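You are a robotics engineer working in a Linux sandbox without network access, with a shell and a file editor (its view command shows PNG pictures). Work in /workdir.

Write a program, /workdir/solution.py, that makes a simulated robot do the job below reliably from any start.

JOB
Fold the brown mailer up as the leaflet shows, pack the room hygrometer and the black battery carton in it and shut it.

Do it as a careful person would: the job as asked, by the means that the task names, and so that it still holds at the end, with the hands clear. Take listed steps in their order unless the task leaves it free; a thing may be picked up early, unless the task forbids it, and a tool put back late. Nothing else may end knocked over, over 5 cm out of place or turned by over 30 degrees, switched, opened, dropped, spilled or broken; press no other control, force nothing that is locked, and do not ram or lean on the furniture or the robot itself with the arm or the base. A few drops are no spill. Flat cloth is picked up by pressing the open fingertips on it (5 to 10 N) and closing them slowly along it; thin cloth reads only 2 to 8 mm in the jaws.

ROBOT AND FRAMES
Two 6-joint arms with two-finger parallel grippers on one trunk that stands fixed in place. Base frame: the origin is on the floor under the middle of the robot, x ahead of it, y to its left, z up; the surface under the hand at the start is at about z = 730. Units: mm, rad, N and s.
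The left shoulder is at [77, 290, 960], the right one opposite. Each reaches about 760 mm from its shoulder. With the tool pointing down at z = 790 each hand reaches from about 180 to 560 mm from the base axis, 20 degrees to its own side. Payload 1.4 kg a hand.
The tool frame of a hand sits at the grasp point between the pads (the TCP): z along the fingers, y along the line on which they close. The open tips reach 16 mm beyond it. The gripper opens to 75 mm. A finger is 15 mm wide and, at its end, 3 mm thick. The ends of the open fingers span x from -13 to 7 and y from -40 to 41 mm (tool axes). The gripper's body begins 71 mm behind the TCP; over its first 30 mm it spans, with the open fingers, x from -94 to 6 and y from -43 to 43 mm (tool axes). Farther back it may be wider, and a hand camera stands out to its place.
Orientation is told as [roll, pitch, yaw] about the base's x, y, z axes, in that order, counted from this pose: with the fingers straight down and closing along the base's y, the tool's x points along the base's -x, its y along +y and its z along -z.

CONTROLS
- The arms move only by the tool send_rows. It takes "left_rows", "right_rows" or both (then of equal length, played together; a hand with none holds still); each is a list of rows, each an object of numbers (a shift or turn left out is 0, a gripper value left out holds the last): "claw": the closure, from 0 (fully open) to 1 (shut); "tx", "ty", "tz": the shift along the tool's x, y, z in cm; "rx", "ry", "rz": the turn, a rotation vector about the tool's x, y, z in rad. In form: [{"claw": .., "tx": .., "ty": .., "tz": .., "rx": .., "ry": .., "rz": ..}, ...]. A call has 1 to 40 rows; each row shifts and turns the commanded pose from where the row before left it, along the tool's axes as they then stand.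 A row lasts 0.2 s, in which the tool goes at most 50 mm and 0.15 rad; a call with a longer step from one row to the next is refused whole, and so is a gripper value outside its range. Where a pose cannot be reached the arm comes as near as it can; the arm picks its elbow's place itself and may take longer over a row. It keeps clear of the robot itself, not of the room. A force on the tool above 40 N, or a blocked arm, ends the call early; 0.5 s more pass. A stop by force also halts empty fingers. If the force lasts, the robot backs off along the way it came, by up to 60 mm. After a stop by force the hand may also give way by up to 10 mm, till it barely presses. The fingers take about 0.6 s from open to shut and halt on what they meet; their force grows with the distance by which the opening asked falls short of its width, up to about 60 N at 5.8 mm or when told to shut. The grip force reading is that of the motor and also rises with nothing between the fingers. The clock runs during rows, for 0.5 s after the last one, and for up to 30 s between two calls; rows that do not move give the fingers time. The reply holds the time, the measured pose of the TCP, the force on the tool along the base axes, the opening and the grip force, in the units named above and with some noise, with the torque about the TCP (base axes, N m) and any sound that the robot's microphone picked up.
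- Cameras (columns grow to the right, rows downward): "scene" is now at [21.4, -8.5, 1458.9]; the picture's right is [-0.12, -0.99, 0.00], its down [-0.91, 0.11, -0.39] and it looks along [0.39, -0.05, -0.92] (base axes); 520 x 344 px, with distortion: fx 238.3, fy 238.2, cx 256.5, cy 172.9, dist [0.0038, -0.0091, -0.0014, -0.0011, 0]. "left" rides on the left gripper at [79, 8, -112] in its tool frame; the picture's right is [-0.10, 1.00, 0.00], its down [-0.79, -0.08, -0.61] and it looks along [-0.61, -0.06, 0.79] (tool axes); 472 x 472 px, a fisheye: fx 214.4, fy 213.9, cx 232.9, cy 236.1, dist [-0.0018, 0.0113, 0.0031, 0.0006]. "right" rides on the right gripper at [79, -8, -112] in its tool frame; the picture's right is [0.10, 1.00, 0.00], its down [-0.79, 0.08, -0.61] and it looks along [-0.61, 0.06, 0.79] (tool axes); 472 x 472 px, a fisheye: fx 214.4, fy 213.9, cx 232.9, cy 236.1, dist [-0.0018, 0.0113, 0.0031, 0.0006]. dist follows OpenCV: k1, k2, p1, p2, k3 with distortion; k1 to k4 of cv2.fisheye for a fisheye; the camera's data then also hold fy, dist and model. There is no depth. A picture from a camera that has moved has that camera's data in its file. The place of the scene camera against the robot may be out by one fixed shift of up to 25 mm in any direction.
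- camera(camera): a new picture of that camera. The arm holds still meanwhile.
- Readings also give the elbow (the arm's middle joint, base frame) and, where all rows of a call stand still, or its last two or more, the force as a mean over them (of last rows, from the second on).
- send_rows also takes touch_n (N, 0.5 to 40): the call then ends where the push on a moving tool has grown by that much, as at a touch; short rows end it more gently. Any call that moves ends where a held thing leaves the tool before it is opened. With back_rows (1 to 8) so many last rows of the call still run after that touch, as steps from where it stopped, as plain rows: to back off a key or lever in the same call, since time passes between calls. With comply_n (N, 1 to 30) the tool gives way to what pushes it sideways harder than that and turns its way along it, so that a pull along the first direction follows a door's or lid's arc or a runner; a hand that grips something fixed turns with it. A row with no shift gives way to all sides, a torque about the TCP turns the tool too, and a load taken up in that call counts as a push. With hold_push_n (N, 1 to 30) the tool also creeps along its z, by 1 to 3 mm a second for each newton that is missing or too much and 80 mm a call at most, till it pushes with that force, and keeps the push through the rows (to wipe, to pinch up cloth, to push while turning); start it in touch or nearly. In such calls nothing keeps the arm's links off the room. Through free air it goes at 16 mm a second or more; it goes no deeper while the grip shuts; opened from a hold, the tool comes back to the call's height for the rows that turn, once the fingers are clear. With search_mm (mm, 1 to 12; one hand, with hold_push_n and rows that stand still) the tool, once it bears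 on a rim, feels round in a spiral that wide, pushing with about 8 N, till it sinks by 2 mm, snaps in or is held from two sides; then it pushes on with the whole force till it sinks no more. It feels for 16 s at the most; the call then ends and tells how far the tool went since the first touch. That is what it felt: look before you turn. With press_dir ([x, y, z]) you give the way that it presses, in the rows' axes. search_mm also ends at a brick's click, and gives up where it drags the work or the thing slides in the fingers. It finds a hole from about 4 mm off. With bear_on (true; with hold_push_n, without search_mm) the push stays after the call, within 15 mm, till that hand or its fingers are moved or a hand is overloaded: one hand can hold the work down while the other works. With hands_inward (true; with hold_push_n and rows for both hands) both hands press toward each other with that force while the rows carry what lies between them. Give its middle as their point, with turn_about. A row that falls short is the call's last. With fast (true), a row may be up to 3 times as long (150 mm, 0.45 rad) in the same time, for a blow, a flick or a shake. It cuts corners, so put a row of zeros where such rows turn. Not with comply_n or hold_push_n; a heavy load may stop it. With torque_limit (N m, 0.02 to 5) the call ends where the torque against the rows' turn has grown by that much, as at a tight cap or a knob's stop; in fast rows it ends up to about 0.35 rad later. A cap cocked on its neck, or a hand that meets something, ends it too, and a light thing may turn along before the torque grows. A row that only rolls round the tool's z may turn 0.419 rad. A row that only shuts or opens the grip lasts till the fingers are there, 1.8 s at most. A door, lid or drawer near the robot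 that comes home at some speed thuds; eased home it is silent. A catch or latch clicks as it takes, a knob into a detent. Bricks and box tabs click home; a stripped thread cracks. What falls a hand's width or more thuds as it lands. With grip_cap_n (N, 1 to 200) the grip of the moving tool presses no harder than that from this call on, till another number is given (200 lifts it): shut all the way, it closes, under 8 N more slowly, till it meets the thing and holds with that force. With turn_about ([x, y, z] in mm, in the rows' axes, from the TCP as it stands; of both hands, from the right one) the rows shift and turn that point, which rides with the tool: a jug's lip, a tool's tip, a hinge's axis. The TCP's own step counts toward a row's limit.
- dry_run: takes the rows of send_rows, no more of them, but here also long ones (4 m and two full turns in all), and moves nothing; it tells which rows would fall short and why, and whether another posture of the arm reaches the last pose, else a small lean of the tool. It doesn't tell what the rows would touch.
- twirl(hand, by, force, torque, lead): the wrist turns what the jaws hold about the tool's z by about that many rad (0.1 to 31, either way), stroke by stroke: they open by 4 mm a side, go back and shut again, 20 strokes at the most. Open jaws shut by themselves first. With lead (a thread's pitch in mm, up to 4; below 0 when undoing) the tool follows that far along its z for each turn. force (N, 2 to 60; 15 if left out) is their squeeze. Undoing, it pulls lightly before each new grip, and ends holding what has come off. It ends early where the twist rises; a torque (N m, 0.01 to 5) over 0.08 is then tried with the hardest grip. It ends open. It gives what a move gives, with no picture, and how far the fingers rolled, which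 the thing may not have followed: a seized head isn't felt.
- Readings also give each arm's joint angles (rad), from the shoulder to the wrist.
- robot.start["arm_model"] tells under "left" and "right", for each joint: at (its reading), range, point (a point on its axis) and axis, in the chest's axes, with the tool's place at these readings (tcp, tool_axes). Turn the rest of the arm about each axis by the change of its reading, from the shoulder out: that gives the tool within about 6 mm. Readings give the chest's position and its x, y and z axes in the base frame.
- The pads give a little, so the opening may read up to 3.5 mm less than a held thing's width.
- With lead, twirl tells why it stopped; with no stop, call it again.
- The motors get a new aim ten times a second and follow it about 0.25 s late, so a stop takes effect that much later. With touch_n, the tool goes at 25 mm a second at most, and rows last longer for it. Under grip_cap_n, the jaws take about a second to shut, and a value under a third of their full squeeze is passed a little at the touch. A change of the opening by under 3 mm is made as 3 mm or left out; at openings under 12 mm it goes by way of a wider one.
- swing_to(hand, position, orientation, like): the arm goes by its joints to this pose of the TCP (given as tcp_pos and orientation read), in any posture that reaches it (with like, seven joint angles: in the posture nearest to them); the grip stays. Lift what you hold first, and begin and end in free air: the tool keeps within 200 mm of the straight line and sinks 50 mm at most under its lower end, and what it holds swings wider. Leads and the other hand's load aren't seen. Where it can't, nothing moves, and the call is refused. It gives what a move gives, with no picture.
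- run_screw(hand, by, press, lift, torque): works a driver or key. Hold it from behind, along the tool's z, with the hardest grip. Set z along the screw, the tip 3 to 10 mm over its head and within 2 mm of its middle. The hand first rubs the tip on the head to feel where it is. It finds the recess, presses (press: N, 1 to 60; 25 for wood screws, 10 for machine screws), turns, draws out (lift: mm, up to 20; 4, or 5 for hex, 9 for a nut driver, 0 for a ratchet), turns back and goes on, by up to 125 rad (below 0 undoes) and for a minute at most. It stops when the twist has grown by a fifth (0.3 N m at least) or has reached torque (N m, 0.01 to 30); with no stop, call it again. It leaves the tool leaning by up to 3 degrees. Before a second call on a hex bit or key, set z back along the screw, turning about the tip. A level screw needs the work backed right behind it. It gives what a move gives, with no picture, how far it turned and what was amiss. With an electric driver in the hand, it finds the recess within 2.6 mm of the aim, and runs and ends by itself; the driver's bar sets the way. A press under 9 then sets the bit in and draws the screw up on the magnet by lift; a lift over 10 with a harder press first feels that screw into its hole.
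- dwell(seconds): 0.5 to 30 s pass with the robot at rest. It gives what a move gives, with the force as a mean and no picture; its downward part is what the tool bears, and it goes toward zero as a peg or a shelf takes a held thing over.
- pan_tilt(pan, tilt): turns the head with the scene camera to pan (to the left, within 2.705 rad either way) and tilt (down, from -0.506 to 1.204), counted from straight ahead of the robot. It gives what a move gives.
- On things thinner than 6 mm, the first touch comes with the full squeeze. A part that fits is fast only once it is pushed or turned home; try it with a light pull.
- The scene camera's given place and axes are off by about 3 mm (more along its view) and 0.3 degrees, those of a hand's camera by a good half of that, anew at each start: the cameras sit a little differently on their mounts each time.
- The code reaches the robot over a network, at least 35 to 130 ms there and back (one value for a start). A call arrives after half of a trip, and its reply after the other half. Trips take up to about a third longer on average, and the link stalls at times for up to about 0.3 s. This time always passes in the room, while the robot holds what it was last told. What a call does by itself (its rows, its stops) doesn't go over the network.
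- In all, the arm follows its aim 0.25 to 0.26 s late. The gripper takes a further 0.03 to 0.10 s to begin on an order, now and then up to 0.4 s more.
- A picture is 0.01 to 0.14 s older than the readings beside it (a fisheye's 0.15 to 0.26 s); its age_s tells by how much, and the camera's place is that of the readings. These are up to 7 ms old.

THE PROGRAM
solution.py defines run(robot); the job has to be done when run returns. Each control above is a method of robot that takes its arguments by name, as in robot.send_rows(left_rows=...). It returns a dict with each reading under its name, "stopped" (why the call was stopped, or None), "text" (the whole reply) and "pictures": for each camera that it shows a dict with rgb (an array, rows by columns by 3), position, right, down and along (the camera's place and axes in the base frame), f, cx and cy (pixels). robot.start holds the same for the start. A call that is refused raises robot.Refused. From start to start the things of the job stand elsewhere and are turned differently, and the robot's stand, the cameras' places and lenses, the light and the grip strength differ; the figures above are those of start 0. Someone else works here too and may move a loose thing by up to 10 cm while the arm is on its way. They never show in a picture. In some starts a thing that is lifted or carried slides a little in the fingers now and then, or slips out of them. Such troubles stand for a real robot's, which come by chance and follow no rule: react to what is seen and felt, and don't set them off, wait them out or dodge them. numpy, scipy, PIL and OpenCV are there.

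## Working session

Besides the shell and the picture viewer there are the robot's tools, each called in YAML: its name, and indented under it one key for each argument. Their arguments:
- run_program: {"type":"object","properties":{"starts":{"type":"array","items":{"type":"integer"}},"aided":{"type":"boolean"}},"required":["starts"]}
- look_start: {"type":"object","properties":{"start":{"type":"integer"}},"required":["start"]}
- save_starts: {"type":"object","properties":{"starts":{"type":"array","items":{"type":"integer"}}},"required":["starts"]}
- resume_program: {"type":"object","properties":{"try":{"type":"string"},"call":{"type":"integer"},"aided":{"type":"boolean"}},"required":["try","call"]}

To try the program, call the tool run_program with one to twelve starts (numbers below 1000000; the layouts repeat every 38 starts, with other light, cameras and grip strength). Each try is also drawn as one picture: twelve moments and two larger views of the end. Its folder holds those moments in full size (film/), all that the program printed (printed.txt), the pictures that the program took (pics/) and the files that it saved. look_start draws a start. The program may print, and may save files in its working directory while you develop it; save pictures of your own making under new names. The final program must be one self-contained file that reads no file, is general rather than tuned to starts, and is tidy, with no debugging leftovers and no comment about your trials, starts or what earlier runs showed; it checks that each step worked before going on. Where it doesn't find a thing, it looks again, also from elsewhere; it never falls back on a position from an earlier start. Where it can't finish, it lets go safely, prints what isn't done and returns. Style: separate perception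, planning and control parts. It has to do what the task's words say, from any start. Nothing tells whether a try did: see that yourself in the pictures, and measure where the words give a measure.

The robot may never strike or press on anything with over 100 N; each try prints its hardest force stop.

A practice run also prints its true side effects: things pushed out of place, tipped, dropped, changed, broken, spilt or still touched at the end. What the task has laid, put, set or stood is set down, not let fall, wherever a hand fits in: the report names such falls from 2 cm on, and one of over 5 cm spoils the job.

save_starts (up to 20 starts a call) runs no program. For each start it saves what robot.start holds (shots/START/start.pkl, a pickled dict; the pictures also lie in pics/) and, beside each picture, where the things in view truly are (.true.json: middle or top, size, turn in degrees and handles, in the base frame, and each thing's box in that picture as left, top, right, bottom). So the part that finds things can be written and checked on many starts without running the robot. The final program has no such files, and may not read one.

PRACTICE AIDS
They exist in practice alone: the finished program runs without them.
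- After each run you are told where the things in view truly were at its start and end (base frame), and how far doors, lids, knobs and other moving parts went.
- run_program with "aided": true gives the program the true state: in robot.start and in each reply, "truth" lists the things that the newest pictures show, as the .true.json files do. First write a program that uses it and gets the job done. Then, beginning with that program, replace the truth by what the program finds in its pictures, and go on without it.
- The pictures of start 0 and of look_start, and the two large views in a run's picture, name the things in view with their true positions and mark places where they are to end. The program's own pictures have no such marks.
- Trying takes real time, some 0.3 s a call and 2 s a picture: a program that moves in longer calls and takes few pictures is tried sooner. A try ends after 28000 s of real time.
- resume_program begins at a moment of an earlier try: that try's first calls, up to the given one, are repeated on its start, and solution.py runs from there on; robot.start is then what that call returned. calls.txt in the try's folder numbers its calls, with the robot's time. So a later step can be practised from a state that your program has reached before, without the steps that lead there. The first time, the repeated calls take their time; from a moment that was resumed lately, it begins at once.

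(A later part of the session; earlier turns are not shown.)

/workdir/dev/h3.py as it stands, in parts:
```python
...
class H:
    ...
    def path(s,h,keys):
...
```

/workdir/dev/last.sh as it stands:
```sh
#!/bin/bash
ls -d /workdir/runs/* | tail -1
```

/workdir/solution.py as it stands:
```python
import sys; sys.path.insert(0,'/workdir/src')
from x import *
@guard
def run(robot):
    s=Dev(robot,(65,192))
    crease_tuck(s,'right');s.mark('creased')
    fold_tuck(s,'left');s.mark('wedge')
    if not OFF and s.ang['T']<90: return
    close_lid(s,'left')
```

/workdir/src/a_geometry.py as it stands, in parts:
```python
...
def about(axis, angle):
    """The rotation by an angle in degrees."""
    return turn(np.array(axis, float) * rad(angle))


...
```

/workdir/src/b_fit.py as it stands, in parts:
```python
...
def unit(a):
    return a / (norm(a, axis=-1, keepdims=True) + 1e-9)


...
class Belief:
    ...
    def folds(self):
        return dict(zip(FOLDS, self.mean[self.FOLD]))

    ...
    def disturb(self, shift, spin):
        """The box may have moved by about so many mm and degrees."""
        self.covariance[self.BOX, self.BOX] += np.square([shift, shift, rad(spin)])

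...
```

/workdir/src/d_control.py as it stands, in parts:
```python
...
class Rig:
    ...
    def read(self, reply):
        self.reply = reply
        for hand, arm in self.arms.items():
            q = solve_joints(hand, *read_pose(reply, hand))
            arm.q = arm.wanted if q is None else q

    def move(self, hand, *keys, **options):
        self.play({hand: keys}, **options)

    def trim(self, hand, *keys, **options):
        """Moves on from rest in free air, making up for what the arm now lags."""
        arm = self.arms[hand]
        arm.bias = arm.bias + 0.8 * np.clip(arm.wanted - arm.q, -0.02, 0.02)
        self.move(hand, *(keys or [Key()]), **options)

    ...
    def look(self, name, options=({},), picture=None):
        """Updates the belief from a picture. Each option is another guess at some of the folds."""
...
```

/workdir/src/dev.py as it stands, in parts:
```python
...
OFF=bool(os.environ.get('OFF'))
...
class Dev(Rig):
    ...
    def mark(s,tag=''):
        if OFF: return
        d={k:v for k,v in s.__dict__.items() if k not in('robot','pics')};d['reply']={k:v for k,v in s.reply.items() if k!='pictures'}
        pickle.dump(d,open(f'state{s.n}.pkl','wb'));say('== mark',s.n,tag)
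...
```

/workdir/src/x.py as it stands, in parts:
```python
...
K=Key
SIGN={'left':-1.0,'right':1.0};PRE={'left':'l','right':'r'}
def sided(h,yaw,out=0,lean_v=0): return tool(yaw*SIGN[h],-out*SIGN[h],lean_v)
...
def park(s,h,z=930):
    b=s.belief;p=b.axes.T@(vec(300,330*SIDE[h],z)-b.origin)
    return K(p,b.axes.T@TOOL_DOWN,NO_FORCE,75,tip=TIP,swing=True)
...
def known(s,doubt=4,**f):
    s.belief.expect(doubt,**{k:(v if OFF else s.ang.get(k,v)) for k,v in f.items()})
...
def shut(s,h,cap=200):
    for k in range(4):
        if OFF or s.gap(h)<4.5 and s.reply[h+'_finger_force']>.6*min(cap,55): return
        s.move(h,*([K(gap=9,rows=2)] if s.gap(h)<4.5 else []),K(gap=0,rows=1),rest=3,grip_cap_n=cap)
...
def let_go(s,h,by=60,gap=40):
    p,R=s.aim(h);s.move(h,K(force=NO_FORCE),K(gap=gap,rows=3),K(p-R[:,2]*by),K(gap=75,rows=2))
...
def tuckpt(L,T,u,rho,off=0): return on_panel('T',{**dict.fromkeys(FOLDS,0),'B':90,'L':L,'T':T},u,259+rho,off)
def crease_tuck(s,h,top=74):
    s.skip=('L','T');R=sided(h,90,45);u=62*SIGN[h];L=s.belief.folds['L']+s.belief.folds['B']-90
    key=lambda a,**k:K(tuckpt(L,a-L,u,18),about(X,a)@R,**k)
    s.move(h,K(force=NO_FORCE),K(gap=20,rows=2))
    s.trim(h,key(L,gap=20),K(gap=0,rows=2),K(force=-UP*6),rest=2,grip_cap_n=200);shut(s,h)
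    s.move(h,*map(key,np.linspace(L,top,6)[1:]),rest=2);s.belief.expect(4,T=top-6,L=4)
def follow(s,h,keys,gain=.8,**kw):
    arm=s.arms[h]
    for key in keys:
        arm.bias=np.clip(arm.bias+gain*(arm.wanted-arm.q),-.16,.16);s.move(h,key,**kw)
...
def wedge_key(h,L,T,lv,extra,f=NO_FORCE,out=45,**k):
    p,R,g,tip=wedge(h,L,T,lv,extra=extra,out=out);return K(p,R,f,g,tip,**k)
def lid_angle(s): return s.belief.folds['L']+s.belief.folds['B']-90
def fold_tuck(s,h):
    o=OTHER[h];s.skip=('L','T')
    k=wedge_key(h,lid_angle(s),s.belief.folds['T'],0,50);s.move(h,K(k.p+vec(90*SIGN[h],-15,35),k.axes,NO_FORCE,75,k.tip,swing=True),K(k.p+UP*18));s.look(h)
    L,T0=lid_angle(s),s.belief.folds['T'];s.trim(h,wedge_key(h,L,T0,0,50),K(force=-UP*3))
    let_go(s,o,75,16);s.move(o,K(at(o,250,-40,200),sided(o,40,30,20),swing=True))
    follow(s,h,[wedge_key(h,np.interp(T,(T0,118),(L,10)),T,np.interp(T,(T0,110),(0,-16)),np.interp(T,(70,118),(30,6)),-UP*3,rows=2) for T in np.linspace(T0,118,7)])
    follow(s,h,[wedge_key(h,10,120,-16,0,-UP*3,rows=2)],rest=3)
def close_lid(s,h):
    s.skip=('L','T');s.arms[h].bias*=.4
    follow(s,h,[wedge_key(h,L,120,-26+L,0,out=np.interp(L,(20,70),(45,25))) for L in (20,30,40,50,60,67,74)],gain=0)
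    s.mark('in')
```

```bash
cd /workdir; cat src/a_geometry.py; cat src/b_fit.py
```

```text
"""Folds the brown mailer, packs the hygrometer and the battery carton in it and shuts it.

Lengths are in mm and fold angles in degrees. The box frame lies on the table under the middle of
the mailer's bottom: u to the right, v toward the lid, z up.
"""
import re

import cv2
import numpy as np
from scipy.ndimage import gaussian_filter1d, maximum_filter1d
from scipy.spatial.transform import Rotation

# ============================================================================================
# Geometry: rotations, the arms, the mailer
# ============================================================================================

rad, deg, norm = np.radians, np.degrees, np.linalg.norm


def vec(*values):
    return np.array(values, float)


def turn(rotvec):
    return cv2.Rodrigues(np.array(rotvec, float))[0]


def rotvec_of(matrix):
    return Rotation.from_matrix(matrix).as_rotvec()


def about(axis, angle):
    """The rotation by an angle in degrees."""
    return turn(np.array(axis, float) * rad(angle))


X, Y, UP = np.eye(3)
TABLE_Z = 730.0
SIDE = {"left": 1.0, "right": -1.0}
OTHER = {"left": "right", "right": "left"}
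TOOL_DOWN = np.diag([-1.0, 1.0, -1.0])
TOOL_IN_WRIST = np.array([[0, 0, 1.0], [0, 1, 0], [-1, 0, 0]])
JOINT_LOW = vec(-2.583, -1.536, 0.42, -1.536, 0.035, -2.059)
JOINT_HIGH = vec(3.019, 2.059, 3.054, 1.536, 3.107, 2.059)
UPPER_ARM, FOREARM, FOREARM_KINK = 264.0, np.hypot(244.9, 60), np.arctan2(60, 244.9)


def shoulder(hand):
    return vec(60, 300 * SIDE[hand], 960)


def chain(hand, q):
    """TCP, tool axes, and a point and the axis of each joint."""
    s = SIDE[hand]
    r1 = turn(-s * q[0] * UP)
    r2 = r1 @ turn(q[1] * Y)
    r3 = r2 @ turn((q[2] - np.pi / 2) * Y)
    r4 = r3 @ turn(q[3] * Y)
    r5 = r4 @ turn(s * (q[4] - np.pi / 2) * UP)
    r6 = r5 @ turn(-s * q[5] * X)
    links = [shoulder(hand), 20 * r1[:, 0], UPPER_ARM * r2[:, 2], r3 @ [244.9, 0, 60], 74 * r4[:, 0], np.zeros(3)]
    points = np.cumsum(links, axis=0)
    axes = np.array([-s * UP, r1[:, 1], r1[:, 1], r1[:, 1], s * r4[:, 2], -s * r5[:, 0]])
    return points[-1] + r6 @ [166.3, 0, -44], r6 @ TOOL_IN_WRIST, points, axes


def solve_joints(hand, p, axes):
    """The joint angles for a TCP pose, None if it is too far or too near."""
    s = SIDE[hand]
    wrist = p - 44 * axes[:, 0] - 166.3 * axes[:, 2] - shoulder(hand)
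    bearing = np.arctan2(wrist[1], wrist[0])
    r1 = turn(bearing * UP)
    along, wrist = r1.T @ axes[:, 2], r1.T @ wrist
    pitch = (np.arctan2(-along[2], along[0]) + np.pi / 2) % (2 * np.pi) - np.pi / 2
    yaw = np.arcsin(np.clip(along[1], -1, 1))
    out, rise = wrist[0] - 20 - 74 * np.cos(pitch), wrist[2] + 74 * np.sin(pitch)
    span = np.hypot(out, rise)
    at_shoulder = (UPPER_ARM**2 + span**2 - FOREARM**2) / (2 * UPPER_ARM * span)
    at_elbow = (UPPER_ARM**2 + FOREARM**2 - span**2) / (2 * UPPER_ARM * FOREARM)
    if max(abs(at_shoulder), abs(at_elbow)) > 1:
        return None
    q2 = np.pi / 2 - np.arctan2(rise, out) - np.arccos(at_shoulder)
    q3 = np.pi - np.arccos(at_elbow) + FOREARM_KINK
    roll = (r1 @ turn(pitch * Y) @ turn(yaw * UP)).T @ axes @ TOOL_IN_WRIST.T
    return vec(-s * bearing, q2, q3, pitch - q2 - q3 + np.pi / 2, np.pi / 2 + s * yaw,
               -s * np.arctan2(roll[2, 1], roll[1, 1]))


def joint_margin(q):
    return -1.0 if q is None else min((q - JOINT_LOW).min(), (JOINT_HIGH - q).min())


def read_pose(reply, hand):
    axes = Rotation.from_euler("xyz", reply[hand + "_orientation"]).as_matrix() @ TOOL_DOWN
    return vec(*reply[hand + "_tcp_pos"]), axes


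def tool(yaw=0.0, lean_u=0.0, lean_v=0.0):
    """Tool axes in the box frame. At yaw 0 the camera is in front and the jaws close along u;
    the leans are the degrees by which the fingers point toward +u and +v."""
    return turn(rad(vec(lean_v, -lean_u, 0))) @ about(UP, yaw) @ np.array([[0, -1, 0], [-1, 0, 0], [0, 0, -1.0]])


CARD = 2.8
HALF_LENGTH, HALF_WIDTH, WALL, LID = 108.3, 66.5, 63.0, 129.6
EAR_U, WING_U = 104.9, 97.1


def die_line():
    """name -> (parent, outline on the flat blank). An outline runs anticlockwise and its panel
    hangs on the line from its last point to its first. F, B: front and back wall; L: lid; T: tuck
    flap; after l or r: fe, be: ears; o, t, i: outer wall, wall top, inner wall; w: lid wing."""
    panels = {
        "base": (None, [(-108.3, -66.5), (108.3, -66.5), (108.3, 66.5), (-108.3, 66.5)]),
        "F": ("base", [(-104.9, -66.5), (-104.9, -129.6), (-11, -129.6), (0, -119), (11, -129.6),
                       (104.9, -129.6), (104.9, -66.5)]),
        "B": ("base", [(104.9, 66.5), (104.9, 129.4), (-104.9, 129.4), (-104.9, 66.5)]),
        "L": ("B", [(97.1, 129.4), (97.1, 259), (-97.1, 259), (-97.1, 129.4)]),
        "T": ("L", [(93, 259), (93, 294), (87, 309), (72, 315), (-72, 315), (-87, 309), (-93, 294), (-93, 259)]),
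    }
    ear = [(104.9, 70), (165, 70), (168, 72), (168, 111), (143, 125), (104.9, 127.5)]
    right = {
        "be": ("B", ear),
        "fe": ("F", [(u, -v) for u, v in ear[::-1]]),
        "o": ("base", [(108.3, -67.8), (171.3, -67.8), (171.3, 67.8), (108.3, 67.8)]),
        "t": ("o", [(171.3, -64), (178.1, -64), (178.1, 64), (171.3, 64)]),
        "i": ("t", [(178.1, -64), (240, -62), (240, 62), (178.1, 64)]),
        "w": ("L", [(97.1, 131.5), (112, 136), (126, 146), (138, 160), (147, 177), (152, 195), (152, 233),
                    (97.1, 252)]),
    }
    for side, sign in (("r", 1), ("l", -1)):
        for name, (parent, outline) in right.items():
            mirrored = [(sign * u, v) for u, v in outline][::sign]
            panels[side + name] = (parent if parent in panels else side + parent, mirrored)
    return panels


PANELS = die_line()
NAMES = list(PANELS)
INDEX = {name: i for i, name in enumerate(NAMES)}
FOLDS = NAMES[1:]


def panel_frames(folds):
    """Rotation and shift of each panel from the flat blank's middle plane into the box frame."""
    turns, shifts = [np.eye(3)], [UP * CARD / 2]
    for name in FOLDS:
        parent, outline = PANELS[name]
        a, b, k = vec(*outline[-1], 0), vec(*outline[0], 0), INDEX[parent]
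        fold = about((b - a) / norm(b - a), folds.get(name, 0.0))
        turns.append(turns[k] @ fold)
        shifts.append(shifts[k] + turns[k] @ (a - fold @ a))
    return np.array(turns), np.array(shifts)


def on_panel(name, folds, u, v, off=0.0):
    """Where a point of the flat blank lies once folded; off is toward the inside of the box."""
    turns, shifts = panel_frames(folds)
    return turns[INDEX[name]] @ vec(u, v, off) + shifts[INDEX[name]]

from a_geometry import *

# ============================================================================================
# Perception: cameras, fitting the folded blank to a picture, the belief
# ============================================================================================


class Camera:
    def __init__(self, picture):
        self.position = vec(*picture["position"])
        u, _, vt = np.linalg.svd(np.c_[picture["right"], picture["down"], picture["along"]])
        self.axes = u @ vt
        self.focal, self.centre = vec(picture["f"], picture["fy"]), vec(picture["cx"], picture["cy"])
        self.dist, self.fisheye = vec(*picture["dist"]), picture["model"] == "fisheye"

    def project(self, points):
        local, k = (points - self.position) @ self.axes, self.dist
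        if self.fisheye:
            r = np.hypot(local[..., 0], local[..., 1]) + 1e-9
            t = np.arctan2(r, local[..., 2])
            gain = t * np.polyval([*k[::-1], 1], t * t) / r
            return local[..., :2] * gain[..., None] * self.focal + self.centre
        x, y = (local[..., i] / np.maximum(local[..., 2], 1e-3) for i in (0, 1))
        r2 = np.minimum(x * x + y * y, 4)
        gain = np.polyval([k[4], k[1], k[0], 1], r2)
        return np.stack([x * gain + 2 * k[2] * x * y + k[3] * (r2 + 2 * x * x),
                         y * gain + 2 * k[3] * x * y + k[2] * (r2 + 2 * y * y)], -1) * self.focal + self.centre


def sample(image, pixels):
    maps = [pixels[..., k].reshape(len(pixels), -1).astype(np.float32) for k in (0, 1)]
    return cv2.remap(image, *maps, cv2.INTER_LINEAR).reshape(pixels.shape[:-1] + image.shape[2:])


def grid(origin, row_step, column_step, rows, columns):
    return origin + np.arange(rows)[:, None, None] * row_step + np.arange(columns)[:, None] * column_step


def mount_offset(picture, tcp, axes):
    """How far a hand camera sits off its stated place (tool axes), told by the open fingertips."""
    camera, grey, cell = Camera(picture), picture["rgb"].astype(np.float32).mean(2), 0.25
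    ends, faces = [], []
    for side in (-1, 1):
        patch = sample(grey, camera.project(grid(tcp + axes @ vec(18, 27 * side, 16), -cell * axes[:, 0],
                                                 cell * side * axes[:, 1], 90, 90)))
        dark, light = np.percentile(patch, 4), np.median(patch[:, :12])
        finger = patch < (dark + light) / 2
        if light < 2 * dark or finger[:8].any() or finger[:, :8].any() or not finger[-1].any():
            return None
        top = finger.any(1).argmax()
        ends.append(18 - cell * top)
        faces.append(side * (27 + cell * finger[top + 8:top + 24].argmax(1).mean()))
    eye = axes.T @ (camera.position - tcp)
    seen = vec(np.mean(ends), np.mean(faces), 16)
    offset = vec(TIP_SEEN_X, 0, 16) - eye - (seen - eye) * TIP_SEEN_GAP / (faces[1] - faces[0])
    return offset if norm(offset) < 9 else None


TIP_SEEN_X, TIP_SEEN_GAP = 6.0, 76.0


class View:
    """A picture made ready for edge search. The camera's pose is corrected about the pivot."""

    def __init__(self, picture, pivot=None, offset=0.0):
        self.camera, self.rgb = Camera(picture), picture["rgb"]
        self.position, self.axes = self.camera.position + offset, self.camera.axes
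        self.pivot = self.position if pivot is None else pivot
        rgb = self.rgb.astype(np.float32)
        grey, soft = rgb[..., :2].mean(2), cv2.GaussianBlur(rgb, (0, 0), 1)
        self.shade = np.log(grey + 2)
        warmth, level = np.log((soft[..., 0] + 4) / (soft[..., 2] + 4)), np.percentile(grey[grey > 15], 75)
        brown = np.percentile(warmth[grey > 0.7 * level], 75)
        usable = (soft[..., 0] > 0.27 * level) & (warmth > brown - np.where(soft[..., 0] > 0.5 * level, 0.22, 0.1))
        self.usable = cv2.erode(usable.astype(np.uint8), np.ones((3, 3), np.uint8)).astype(np.float32)

    def placed(self, x):
        """The camera in the box frame. x: the box's x, y and yaw, the camera's shift and turn."""
        box, error = turn(x[2] * UP), turn(x[6:9])
        self.camera.axes = box.T @ error @ self.axes
        self.camera.position = box.T @ (self.pivot + error @ (self.position - self.pivot) + x[3:6]
                                        - vec(x[0], x[1], TABLE_Z))
        return self.camera


CUT, CREASE, DOUBLE_CREASE = range(3)


def strokes_of_blank(length=22):
    """Short pieces of the outline and the creases: panel, kind, middle, half chord, outward normal."""
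    strokes = []

    def add(panel, kind, a, b, trim):
        a, b = vec(*a, 0), vec(*b, 0)
        way, size = (b - a) / norm(b - a), norm(b - a) - 2 * trim
        count = max(1, round(size / length)) if size > 11 else 0
        for k in range(count):
            strokes.append((INDEX[panel], kind, a + way * (trim + size * (k + 0.5) / count),
                            way * size / count / 2, np.cross(way, UP)))

    hinges = [(vec(*PANELS[name][1][-1], 0), vec(*PANELS[name][1][0], 0)) for name in FOLDS]
    for name in FOLDS:
        outline = PANELS[name][1]
        if name[1:] == "t":
            add(name, DOUBLE_CREASE, *(vec(*outline[k]) * vec(1.02, 1) for k in (-1, 0)), 4)
        elif name[1:] != "i":
            add(name, CREASE, outline[-1], outline[0], 4)
        for a, b in zip(outline, outline[1:]):
            middle = (vec(*a, 0) + vec(*b, 0)) / 2
            if not any(norm(middle - p) + norm(middle - q) < norm(p - q) + 1e-6 for p, q in hinges):
                add(name, CUT, a, b, 1.5)
    return [np.array(column) for column in zip(*strokes)]


STROKE_PANEL, STROKE_KIND, STROKE_MIDDLE, STROKE_HALF, STROKE_OUT = strokes_of_blank()
MASK_ORIGIN = vec(260, 170)
PANEL_MASKS = np.array([cv2.fillPoly(np.zeros((520, 520), np.uint8),
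                                     [np.int32(np.round((outline + MASK_ORIGIN) * 16))], 1, shift=4)
                        for _, outline in PANELS.values()], bool)
PIXEL_STEP, UNSEEN = 0.5, 0.25


def panel_hits(turns, shifts, eye, points):
    """For each panel and point: how far past the point the ray from the eye meets it, or nan."""
    eyes, distance = np.einsum("kji,kj->ki", turns, eye - shifts), norm(points - eye, axis=1)
    rays = np.einsum("kji,nj->kni", turns, (points - eye) / distance[:, None])
    run = -eyes[:, 2:] / np.where(np.abs(rays[..., 2]) < 1e-6, 1e-6, rays[..., 2])
    cell = np.clip(np.round(eyes[:, None, :2] + run[..., None] * rays[..., :2] + MASK_ORIGIN), 0, 519).astype(int)
    met = PANEL_MASKS[np.arange(len(turns))[:, None], cell[..., 1], cell[..., 0]] & (run > 0)
    return np.where(met, run - distance, np.nan)


def dot(a, b):
    return (a * b).sum(-1)


def unit(a):
    return a / (norm(a, axis=-1, keepdims=True) + 1e-9)


class Evidence:
    """The strokes that a camera should see and, for each offset across a stroke in the picture,
    how much the picture looks like that stroke there (0 to 1, UNSEEN where it is covered)."""

    def __init__(self, view, x, folds, reach):
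        camera = view.placed(x)
        turns, shifts = panel_frames(folds)

        def folded(flat):
            return np.einsum("nij,nj->ni", turns[STROKE_PANEL], flat)

        half, normal = folded(STROKE_HALF), turns[STROKE_PANEL, :, 2]
        ray = unit(folded(STROKE_MIDDLE) + shifts[STROKE_PANEL] - camera.position)
        across = unit(np.cross(ray, half))
        across *= np.sign(dot(across, folded(STROKE_OUT)) + 1e-9)[:, None]
        facing, cut = -dot(ray, normal), STROKE_KIND == CUT
        bent = np.array([folds.get(name, 0.0) for name in NAMES])[STROKE_PANEL] > 25
        flat = STROKE_MIDDLE + np.sign(np.where(cut, dot(across, normal), facing))[:, None] * UP * CARD / 2
        middle = folded(flat) + shifts[STROKE_PANEL]

        probes = np.r_[middle - 0.8 * half, middle + 0.8 * half, middle + 4 * across]
        hits = panel_hits(turns, shifts, camera.position, probes).reshape(len(turns), 3, -1)
        hits[STROKE_PANEL, :, np.arange(len(middle))] = np.nan
        hidden = (hits[:, :2] < -np.where(cut, 2.5, 5)).any((0, 1))
        on_table = cut & np.isnan(hits[:, 2]).all(0)

        pixels = camera.project(middle[:, None] + half[:, None] * np.linspace(-0.9, 0.9, 7)[:, None])
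        chord = pixels[:, -1] - pixels[:, 0]
        normals = unit(chord[:, ::-1] * vec(-1, 1))
        scale = dot(camera.project(middle + across) - pixels[:, 3], normals)
        normals *= np.sign(scale)[:, None]
        inside = ((pixels > 2) & (pixels < vec(*view.shade.shape[::-1]) - 3)).all((1, 2))
        plain = cut | (np.abs(facing) > 0.25) & ~(bent & ((facing < 0) | (STROKE_KIND == DOUBLE_CREASE)))
        k = np.flatnonzero(~hidden & inside & plain & (norm(chord, axis=1) > 3))

        pad = 16
        offsets = np.arange(-reach / PIXEL_STEP - pad, reach / PIXEL_STEP + pad + 0.1) * PIXEL_STEP
        likeness, clear = np.zeros((0, len(offsets))), np.zeros((0, len(offsets)), bool)
        if len(k):
            at = pixels[k, None] + normals[k, None, None] * offsets[:, None, None]
            width = np.abs(scale * facing)[k] * np.where(STROKE_KIND[k] == DOUBLE_CREASE, 8, 3.5)
            likeness = self.rate(sample(view.shade, at).mean(2), width, on_table[k], (~cut & ~bent)[k])
            clear = ~maximum_filter1d(sample(view.usable, at).min(2) < 0.5, 9, axis=1)
        keep = clear[:, pad:-pad].mean(1) > 0.3
        self.likeness = np.where(clear, likeness, UNSEEN)[keep, pad:-pad]
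        k = k[keep]
        self.strokes, self.flat, self.normals = k, flat[k], normals[k]
        self.weights = np.sqrt(np.minimum(norm(chord[k], axis=1) / 14, 1))

    @staticmethod
    def rate(profiles, width, on_table, flat_crease):
        """Card on the table is a step to lighter, a flat crease a dark band, the rest any edge."""
        def neighbours(blur, apart):
            smooth, n = gaussian_filter1d(profiles, blur / PIXEL_STEP, axis=1), int(apart / PIXEL_STEP)
            return np.roll(smooth, n, 1), smooth, np.roll(smooth, -n, 1)

        before, _, after = neighbours(0.6, 1.5)
        step = after - before
        before, here, after = neighbours(0.6, 2)
        line = np.minimum(before, after) - here
        band = np.zeros_like(profiles)
        for size, apart in enumerate((2, 3, 5, 8)):
            before, here, after = neighbours(0.35 * apart, apart)
            rows = np.digitize(width, (2.4, 3.9, 6.3)) == size
            band[rows] = ((before + after) / 2 - here - 0.3 * np.abs(before - after))[rows]
        return np.select([on_table[:, None], flat_crease[:, None]],
                         [np.tanh(np.maximum(step, -0.3 * step) / 0.16), np.tanh(np.maximum(band, 0) / 0.05)],
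                         0.8 * np.tanh(np.maximum(np.abs(step), 1.5 * line) / 0.12))

    def pixels(self, view, x, folds):
        turns, shifts = panel_frames(folds)
        panel = STROKE_PANEL[self.strokes]
        return view.placed(x).project(np.einsum("nij,nj->ni", turns[panel], self.flat) + shifts[panel])

    def at(self, offsets, likeness=None):
        likeness = self.likeness if likeness is None else likeness
        last = likeness.shape[1] - 1
        columns = np.clip(np.round(offsets / PIXEL_STEP + last / 2), 0, last).astype(int)
        return likeness[np.arange(len(likeness)), columns]


def folds_of(x):
    return dict(zip(FOLDS, x[9:]))


class Fit:
    """The most likely box pose (3), camera error (6) and fold angles for a picture and a prior."""

    def __init__(self, view, mean, covariance):
        root, rng = np.linalg.cholesky(covariance), np.random.default_rng(0)
        z = np.zeros(len(mean))
        self.x, self.covariance, self.quality, self.cost = mean, covariance, 0.0, 0.0
        self.panels, self.found, self.weights = np.zeros(0, int), np.zeros(0), np.zeros(0)
        evidence = Evidence(view, mean, folds_of(mean), 8)
        if len(evidence.strokes) < 6:
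            return
        doubt = np.percentile(norm(self.slopes(view, evidence, mean, root), axis=1), 90)
        for reach in [r for r in (32, 16) if 3.5 * doubt > r * 0.6] + [8, 4]:
            x = mean + root @ z
            evidence = Evidence(view, x, folds_of(x), reach)
            if len(evidence.strokes) < 6:
                return
            slopes = self.slopes(view, evidence, x, root)
            step, information = self.refine(evidence, slopes, z, self.search(evidence, slopes, z, reach, rng))
            z = z + step
        found = evidence.at(slopes @ step)
        seen = found != UNSEEN
        self.panels, self.found, self.weights = STROKE_PANEL[evidence.strokes[seen]], found[seen], evidence.weights[seen]
        self.x, self.covariance = mean + root @ z, root @ np.linalg.inv(information) @ root.T
        self.quality, self.cost = self.support(*NAMES), z @ z / 2

    def support(self, *names):
        """How well the picture shows these panels' edges where the fit has them."""
        rows = np.isin(self.panels, [INDEX[name] for name in names])
        return float(self.found[rows] @ self.weights[rows] / (self.weights[rows].sum() + 1))

    def score(self):
        return 3 * (self.found - UNSEEN) @ self.weights - self.cost

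    @staticmethod
    def slopes(view, evidence, x, root):
        """Pixels across each stroke for a standard deviation of each of the prior's components."""
        here = evidence.pixels(view, x, folds_of(x))
        moved = [evidence.pixels(view, x + 0.02 * e, folds_of(x + 0.02 * e)) for e in root.T]
        return dot(np.array(moved) - here, evidence.normals).T / 0.02

    @staticmethod
    def search(evidence, slopes, z, reach, rng):
        """Cross-entropy search on ever less blurred evidence."""
        size, step = len(z), np.zeros(len(z))
        spread = np.linalg.inv(np.eye(size) + slopes.T @ slopes * 48 / len(slopes) / reach**2)
        for _ in range(16):
            blur = max(0.35 * np.sqrt(np.median(dot(slopes @ spread, slopes))), 0.3) / PIXEL_STEP
            likeness = gaussian_filter1d(maximum_filter1d(evidence.likeness, 2 * int(blur) + 1, axis=1), 0.7 * blur, axis=1)
            likeness[:, [0, -1]] = UNSEEN / 2
            tries = step + rng.standard_normal((1200, size)) @ np.linalg.cholesky(spread + 1e-9 * np.eye(size)).T
            scores = 3 * evidence.at(tries @ slopes.T, likeness) @ evidence.weights - dot(z + tries, z + tries) / 2
            best = tries[np.argsort(-scores)[:100]]
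            spread = 0.3 * spread + 0.7 * (best - step).T @ (best - step) / len(best)
            step = best.mean(0)
        return step

    @staticmethod
    def refine(evidence, slopes, z, step):
        """Weighted least squares toward the nearest peak of each stroke's evidence."""
        likeness = np.where(evidence.likeness == UNSEEN, 0, evidence.likeness)
        offsets = (np.arange(likeness.shape[1]) - likeness.shape[1] // 2) * PIXEL_STEP
        for width in (1.5, 1.2, 1, 1):
            pull = likeness**3 * np.exp(-0.5 * ((offsets - (slopes @ step)[:, None]) / width) ** 2) + 1e-9
            weights = evidence.weights * np.minimum(4 * pull.max(1), 1)
            information = np.eye(len(z)) + slopes.T @ (slopes * weights[:, None])
            step = np.linalg.solve(information, slopes.T @ (weights * (pull @ offsets) / pull.sum(1)) - z)
        return step, information


class Belief:
    """A Kalman filter over the box's pose, its folds and the errors of the arms and the scene camera.
    An arm's error is six joint offsets, a shift in base axes and a shift in tool axes."""

    BOX, FOLD = np.arange(3), np.arange(3, 3 + len(FOLDS))
    ERROR = {"left": FOLD[-1] + 1 + np.arange(12), "right": FOLD[-1] + 13 + np.arange(12),
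             "scene": FOLD[-1] + 25 + np.arange(6)}

    def __init__(self):
        arm = [*rad([1.2, 1.5, 1.5, 3.5, 2.5, 2.5]), 14, 14, 14, 1.5, 1.5, 1.5]
        self.covariance = np.diag(np.square([1, 1, 0.01, *[0.2] * len(FOLDS), *arm, *arm, 12, 12, 12, *rad([0.3] * 3)]))
        self.mean = np.zeros(len(self.covariance))
        self.residue = {hand: np.zeros(6) for hand in SIDE}
        self.mount = dict.fromkeys(SIDE)
        for hand, side in SIDE.items():
            tip_error = np.zeros((3, len(self.mean)))
            q = solve_joints(hand, vec(340, 200 * side, 880), TOOL_DOWN)
            tip_error[:, self.ERROR[hand]] = self.error_basis(hand, q)[:3]
            shared = self.covariance @ tip_error.T
            self.covariance -= shared @ np.linalg.solve(tip_error @ shared + 40 * np.eye(3), shared.T)

    @staticmethod
    def error_basis(hand, q):
        p, axes, points, joints = chain(hand, q)
        return np.block([[np.cross(joints, p - points).T, np.eye(3), axes], [joints.T, np.zeros((3, 6))]])

    def arm_error(self, hand, q):
        return self.error_basis(hand, q) @ self.mean[self.ERROR[hand]] + self.residue[hand]

    def true_pose(self, hand, q):
        (p, axes), error = chain(hand, q)[:2], self.arm_error(hand, q)
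        return p + error[:3], turn(error[3:]) @ axes

    def joints_for(self, hand, p, axes, near):
        q = near
        for _ in range(3):
            error = self.arm_error(hand, q)
            q = solve_joints(hand, p - error[:3], turn(-error[3:]) @ axes)
            if q is None:
                break
        return q

    @property
    def origin(self):
        return vec(self.mean[0], self.mean[1], TABLE_Z)

    @property
    def axes(self):
        return turn(self.mean[2] * UP)

    @property
    def folds(self):
        return dict(zip(FOLDS, self.mean[self.FOLD]))

    def forget(self, index, value, doubt):
        self.covariance[index, :] = self.covariance[:, index] = 0
        self.mean[index], self.covariance[index, index] = value, np.square(doubt)

    def expect(self, doubt, **folds):
        for name, angle in folds.items():
            self.forget(self.FOLD[FOLDS.index(name)], angle, doubt)

    def disturb(self, shift, spin):
        """The box may have moved by about so many mm and degrees."""
        self.covariance[self.BOX, self.BOX] += np.square([shift, shift, rad(spin)])

    def prior(self, name, q, noise):
        """The fit's parameters as a linear map of the state, and their covariance."""
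        rows = np.zeros((9 + len(FOLDS), len(self.mean)))
        rows[np.arange(3), self.BOX] = rows[9 + np.arange(len(FOLDS)), self.FOLD] = 1
        rows[3:9, self.ERROR[name]] = np.eye(6) if name == "scene" else self.error_basis(name, q)
        own = np.square([0.2, 0.2, 0.001, *[1.2 * noise] * 3, *[rad(0.5) * noise] * 3, *[0.3] * len(FOLDS)])
        return rows, rows @ self.covariance @ rows.T + np.diag(own)

    def take(self, name, q, fit, noise):
        rows, covariance = self.prior(name, q, noise)
        gain = self.covariance @ rows.T @ np.linalg.inv(covariance)
        self.mean = self.mean + gain @ (fit.x - rows @ self.mean)
        self.covariance = self.covariance + gain @ (fit.covariance - covariance) @ gain.T
        if name in SIDE:
            self.residue[name] = (fit.x - rows @ self.mean)[3:9]
```

```bash
cd /workdir; cat $(sh dev/last.sh)/log.txt | cut -c1-190; ls $(sh dev/last.sh); cat dev/off.sh dev/reach.py
```

```text
193 crease_tu:206 r 72,68,178 e0,2,1 F-1,2,-1 g20 box-1,9,1,y-2   
194 crease_tu:207 r 62,62,209 e0,-2,-3 F0,-1,9 g2/58 box1,8,2,y0 L=2  
195 crease_tu:208 r 60,39,191 e-2,-8,-8 r-2,1,1 F1,-1,7 g2/58 box2,7,1,y2 B=91 L=6 T=67  
== mark 195 creased
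196 fold_tuck:227 l 1,14,224 e1,-1,-2 F0,-3,-0 g75 box2,7,1,y2   
197 LOOK l q0.59 c2 n17 tip 1,12,224 box2,7,1,y2  L~5(6) T~67(67)
198 fold_tuck:228 l 2,17,207 e2,7,-0 F1,3,6 g74 box2,7,2,y2 T=68  
199 let_go:114 r 114,-7,217 e-1,-2,4 F-2,1,-1 g75 box39,-52,1,y0 L=1 T=37 CLEAR 92,35,6 
200 fold_tuck:229 r 251,-39,201 e0,0,2 F-2,-1,-1 g75 box101,-41,1,y8 F=90 rw=77  
201 follow:212 l -2,10,203 e-2,1,-3 F1,5,1 g72 box101,-41,1,y8   
202 follow:212 l 0,7,200 e0,0,1 F-1,-5,-1 g72 box101,-41,1,y8   
203 follow:212 l 1,6,192 e1,1,-0 F0,-5,-2 g69 box101,-41,1,y8   
204 follow:212 l 0,5,186 e0,1,1 F-1,-5,-1 g66 box101,-42,1,y8   
205 follow:212 l 0,5,179 e0,0,0 F-1,-5,-1 g63 box101,-42,1,y9   
206 follow:212 l 0,6,171 e0,0,-1 F-2,-6,-0 g60 box101,-42,1,y9   
207 follow:212 l 0,8,166 e0,0,-0 F0,0,2 g51 box101,-42,1,y9   
208 follow:212 l 1,10,163 e1,0,-2 F1,6,-0 g44 box101,-42,1,y9   
== mark 208 wedge
calls.txt
film
film.png
fit197l.png
log.txt
pic197l.pkl
pics
printed.txt
solution.py
state195.pkl
state208.pkl
#!/bin/sh
cd /workdir; OFF=1 python3 -c "
import sys;sys.path.insert(0,'/workdir');sys.path.insert(0,'/workdir/src')
import solution,dev;solution.run(dev.Fake($1))"
import sys; sys.path.insert(0,'/workdir/src')
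import os;os.environ['OFF']='1'
from x import *
def rig(x=385,y=20,yaw=-90,**folds):
    s=Dev(Fake((x,y),yaw));s.seed();f=dict(F=89,B=89,lfe=90,rfe=90,lbe=90,rbe=90,lo=90,ro=90,lt=85,rt=85,li=95,ri=95);f.update(folds);s.belief.expect(1,**f);return s
def marg(s,h,p,R,tip=TIP):
    q=s.joints(h,p,R,tip)
    return -99 if q is None else int(min(100*joint_margin(q),coll.dbody(h,q)))
```

View /workdir/runs/069_start24/film.png

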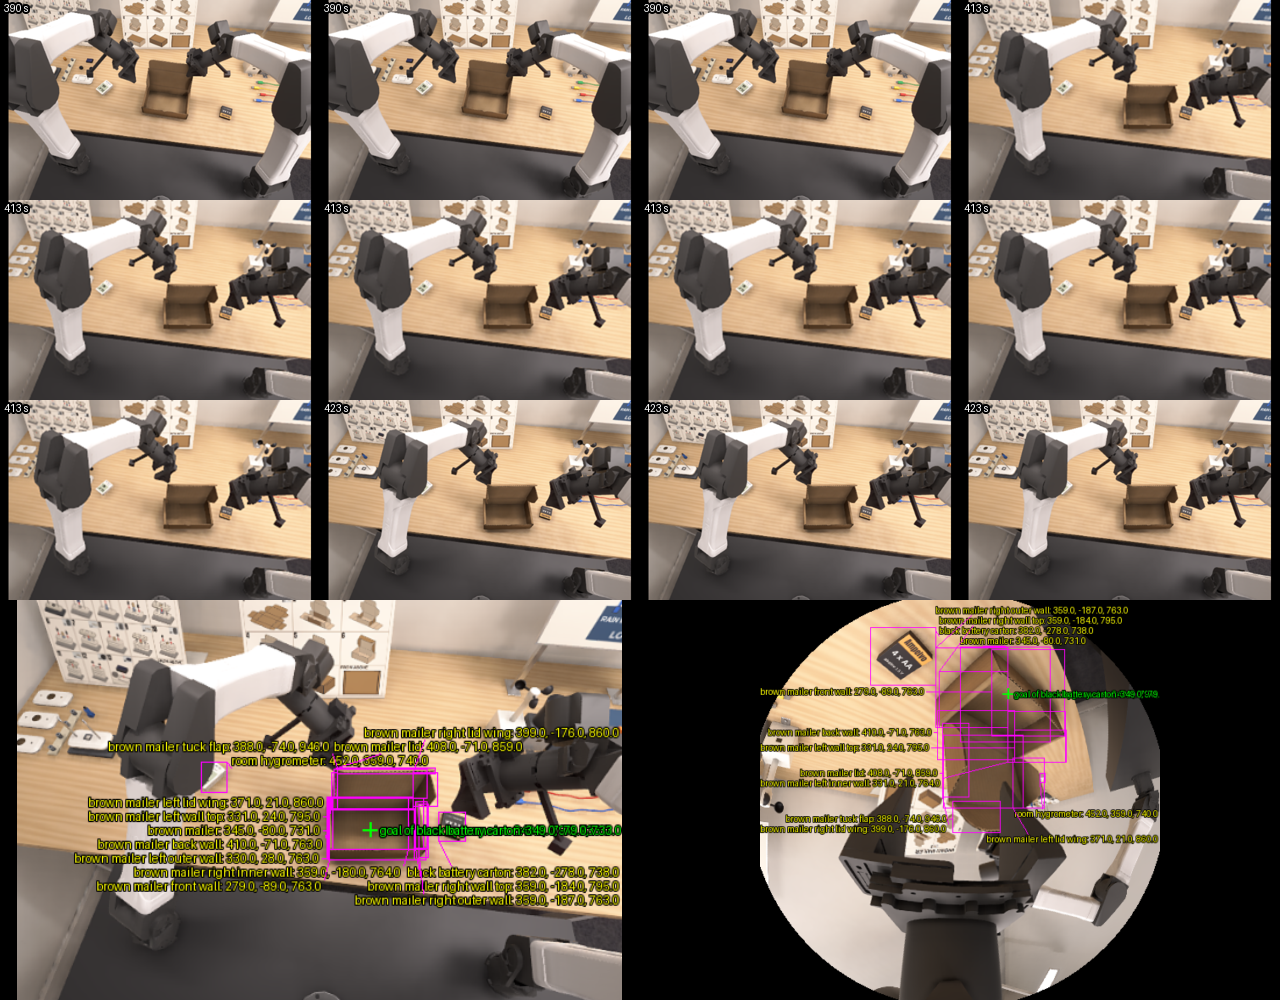

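```bash
cd /workdir; python3 - <<'E'
s=open('src/x.py').read()
a=s.index('def crease_tuck');b=s.index('def follow')
s=s[:a]+'''def finger(R,g,toward,x=5): return vec(x,np.sign(R[:,1]@toward)*g/2,16)
def crease_tuck(s,h,top=138,rho=34,grip=62):
    s.skip=('L','T');R=sided(h,90,45);u=35*SIGN[h];L=max(0,lid_angle(s));hinge=vec(u,66.5,64.4)
    def key(T,g=0,f=6,**k):
        p=tuckpt(L,T,u,rho,-1.4);return K(p,about(X,min(L+T,grip))@R,f*unit(hinge-p),g,finger(R,max(g,2.8),Y),**k)
    s.move(h,K(force=NO_FORCE),K(gap=24,rows=3))
    s.trim(h,K(tuckpt(L,0,u,rho),R,tip=vec(5,0,16)),K(gap=0,rows=3),rest=2,grip_cap_n=200);shut(s,h)
    s.move(h,key(0),*map(key,np.linspace(0,grip,5)[1:]),rest=1)
    s.move(h,key(grip+6,16,rows=2),key(grip+20,30,rows=2))
    follow(s,h,[key(T,34,rows=2) for T in np.linspace(grip+34,top,4)]);s.mark('over')
    s.arms[h].bias*=.3
    s.move(h,*[key(T,34,f) for T,f in((115,3),(95,2),(75,0),(55,0))]);let_go(s,h,70,40)
    known(s,T=.52*top,L=L+3);s.belief.disturb(4,2)
'''+s[b:]
a=s.index('def fold_tuck');b=s.index('def close_lid')
s=s[:a]+'''def fold_tuck(s,h):
    s.skip=('L','T')
    k=wedge_key(h,lid_angle(s),s.belief.folds['T'],0,50);s.move(h,K(s.aim(h)[0]+UP*45),K(k.p+UP*28,k.axes,NO_FORCE,75,k.tip,swing=True));s.look(h)
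    L,T0=lid_angle(s),s.belief.folds['T'];s.trim(h,wedge_key(h,L,T0,0,50),K(force=-UP*3))
    follow(s,h,[wedge_key(h,np.interp(T,(T0,118),(L,10)),T,np.interp(T,(T0,110),(0,-16)),np.interp(T,(70,118),(30,6)),-UP*3,rows=2) for T in np.linspace(T0,118,6)[1:]])
    follow(s,h,[wedge_key(h,10,120,-16,0,-UP*3,rows=2)],rest=3)
'''+s[b:]
open('src/x.py','w').write(s)
E
cat > solution.py <<'E'
import sys; sys.path.insert(0,'/workdir/src')
from x import *
@guard
def run(robot):
    s=Dev(robot,(65,192))
    s.move('left',park(s,'left'))
    crease_tuck(s,'right');s.mark('creased')
    fold_tuck(s,'right');s.mark('wedge')
    if not OFF and s.ang['T']<90: return
    close_lid(s,'right')
E
OFF=1 python3 -c "import solution,dev;solution.run(None)"
```

```text
follow:219 PANEL 2 body T 0,-22,139
follow:219 PANEL 1 body T 0,-33,123
```

resume_program:
  try: "065_start24"
  call: 192
  aided: true

```text
start 24: the program ran to its end; ended at 428 s after 20 calls; force stops 0; side effects: none; picture: runs/070_start24/film.png
truly, at the start (base frame, mm): brown mailer middle [359.0, 28.0, 731.0], turned -87.0 degrees; room hygrometer middle [452.0, 359.0, 740.0], turned 58.0 degrees; brown mailer inside top [363.0, 28.0, 733.0], turned -87.0 degrees; black battery carton middle [382.0, -278.0, 738.0], turned 76.0 degrees; brown mailer left wall top middle [348.0, 202.0, 731.0], turned to 0.0 degrees (shut 90.0, open 0.0); brown mailer left outer wall middle [351.0, 167.0, 731.0], turned to 0.0 degrees (shut 90.0, open 0.0); brown mailer left inner wall middle [346.0, 236.0, 731.0], turned to 0.0 degrees (shut 90.0, open 0.0); brown mailer left front ear middle [254.0, 156.0, 731.0], turned to -0.0 degrees (shut 90.0, open 0.0); brown mailer left back ear middle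 [447.0, 168.0, 731.0], turned to 0.0 degrees (shut 90.0, open 0.0); brown mailer right front ear middle [270.0, -113.0, 731.0], turned to -0.0 degrees (shut 90.0, open 0.0); brown mailer right wall top middle [369.0, -147.0, 731.0], turned to 0.0 degrees (shut 90.0, open 0.0); brown mailer right outer wall middle [367.0, -112.0, 731.0], turned to 0.0 degrees (shut 90.0, open 0.0); brown mailer right inner wall middle [371.0, -181.0, 731.0], turned to 0.0 degrees (shut 90.0, open 0.0); brown mailer right back ear middle [463.0, -101.0, 731.0], turned to 0.0 degrees (shut 90.0, open 0.0); brown mailer front wall middle [261.0, 22.0, 731.0], turned to 0.0 degrees (shut 90.0, open 0.0); brown mailer back wall middle [457.0, 34.0, 731.0], turned to -0.0 degrees (shut 90.0, open 0.0)
truly, at the end (base frame, mm): brown mailer middle [332.0, 21.0, 731.0], turned -88.0 degrees; room hygrometer middle [452.0, 359.0, 740.0], turned 58.0 degrees; brown mailer inside top [336.0, 21.0, 733.0], turned -88.0 degrees; black battery carton middle [382.0, -278.0, 738.0], turned 76.0 degrees; brown mailer lid middle [389.0, 22.0, 859.0], turned to 6.0 degrees (shut 90.0, open 0.0); brown mailer tuck flap middle [364.0, 22.0, 946.0], turned to 29.8 degrees (shut 90.0, open 0.0); brown mailer right lid wing middle [368.0, -74.0, 858.0], turned to 91.9 degrees (shut 90.0, open 0.0); brown mailer left lid wing middle [362.0, 118.0, 858.0], turned to 92.2 degrees (shut 90.0, open 0.0); brown mailer back wall middle [398.0, 23.0, 763.0], turned to 91.2 degrees (shut 90.0, open 0.0); brown mailer right wall top middle [335.0, -84.0, 795.0], turned to 82.4 degrees (shut 90.0, open 0.0); brown mailer right back ear middle [371.0, -83.0, 761.0], turned to 89.6 degrees (shut 90.0, open 0.0); brown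 mailer left wall top middle [329.0, 126.0, 795.0], turned to 82.7 degrees (shut 90.0, open 0.0); brown mailer right inner wall middle [335.0, -81.0, 764.0], turned to 96.9 degrees (shut 90.0, open 0.0); brown mailer right outer wall middle [335.0, -88.0, 763.0], turned to 89.6 degrees (shut 90.0, open 0.0); brown mailer left back ear middle [364.0, 127.0, 761.0], turned to 89.6 degrees (shut 90.0, open 0.0); brown mailer left inner wall middle [329.0, 122.0, 764.0], turned to 96.6 degrees (shut 90.0, open 0.0)
truly, parts that move: brown mailer left wall top turns from 90 (shut) to 0 (open) degrees: 0 at the start, 0 to 99.4 on the way, 82.7 at the end; brown mailer left outer wall turns from 90 (shut) to 0 (open) degrees: 0 at the start, 0 to 90.4 on the way, 89.6 at the end; brown mailer left inner wall turns from 90 (shut) to 0 (open) degrees: 0 at the start, 0 to 108.7 on the way, 96.6 at the end; brown mailer left front ear turns from 90 (shut) to 0 (open) degrees: -0 at the start, -2.9 to 172 on the way, 89.6 at the end; brown mailer left back ear turns from 90 (shut) to 0 (open) degrees: 0 at the start, 0 to 171.8 on the way, 89.6 at the end; brown mailer right front ear turns from 90 (shut) to 0 (open) degrees: -0 at the start, -2.8 to 172 on the way, 89.6 at the end; brown mailer right wall top turns from 90 (shut) to 0 (open) degrees: 0 at the start, 0 to 98.7 on the way, 82.4 at the end; brown mailer right outer wall turns from 90 (shut) to 0 (open) degrees: 0 at the start, 0 to 90.4 on the way, 89.6 at the end
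```

```bash
cd /workdir; cat $(sh dev/last.sh)/log.txt | cut -c1-190; ls $(sh dev/last.sh)
```

```text
193 run:6 l -309,-96,200 e-1,1,-0 F-1,2,1 g75 box-1,10,2,y-2   
194 crease_tu:208 r 72,68,177 e0,3,1 F1,0,-1 g24 box-1,10,1,y-2   
195 crease_tu:209 r 35,62,228 e0,-2,-0 F2,-4,0 g2/58 box2,5,2,y0   
196 crease_tu:210 r 35,32,205 e0,-3,-6 F1,-1,7 g2/58 box3,4,5,y1,t3 L=6 T=58  
197 crease_tu:211 r 35,30,202 e0,0,2 F1,-1,7 g30/2 box3,4,2,y1 L=4 T=60  
198 follow:219 r 37,30,187 e2,0,-4 F0,0,6 g33 box3,4,1,y1 B=91 L=13 T=49  
199 follow:219 r 37,31,180 e2,0,-3 F1,0,6 g33/2 box3,4,1,y1 L=17 T=44  
200 follow:219 r 36,37,176 e1,2,1 F3,-3,8 g33 box1,4,1,y1 L=18  
201 follow:219 r 35,44,178 e0,3,9 F3,-4,8 g34/3 box1,4,1,y1 L=15 T=49  
== mark 201 over
202 crease_tu:214 r 32,37,222 e-3,0,8 F0,0,-2 g33 box1,-3,1,y1 L=6 T=30  
203 let_go:114 r 83,-6,247 e-1,-1,5 F-2,1,0 g75 box1,-3,1,y1   
== mark 203 creased
204 fold_tuck:234 r 1,29,254 e0,1,-2 F2,-4,-3 g75 box1,-3,1,y1   
205 LOOK r q0.64 c3 n21 tip -3,36,254 box-3,3,1,y1  L~7(6) T~31(30)
206 fold_tuck:235 r 4,18,213 e4,-7,-16 r-3,-2,-0 F-1,0,1 g72 box-3,3,1,y1 L=13 T=32  
207 follow:219 r 1,17,218 e1,3,-1 F-3,4,2 g63 box-4,-9,1,y1 L=9 T=31  
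208 follow:219 r 1,7,207 e1,1,1 F1,-3,1 g72 box-4,-16,2,y1 L=13  
209 follow:219 r 0,3,191 e0,0,-2 F2,-3,-1 g72 box-4,-51,1,y3 L=6 T=30  
210 follow:219 r 0,4,179 e0,1,0 F1,-3,-0 g64 box-4,-51,1,y3   
211 follow:219 r 0,8,165 e0,0,-1 F0,-2,1 g51 box-4,-51,1,y3   
212 follow:219 r -1,9,164 e-1,0,-1 F-2,4,-1 g44 box-4,-51,1,y3   
== mark 212 wedge
calls.txt
film
film.png
fit205r.png
log.txt
pic205r.pkl
pics
printed.txt
solution.py
state201.pkl
state203.pkl
state212.pkl
```

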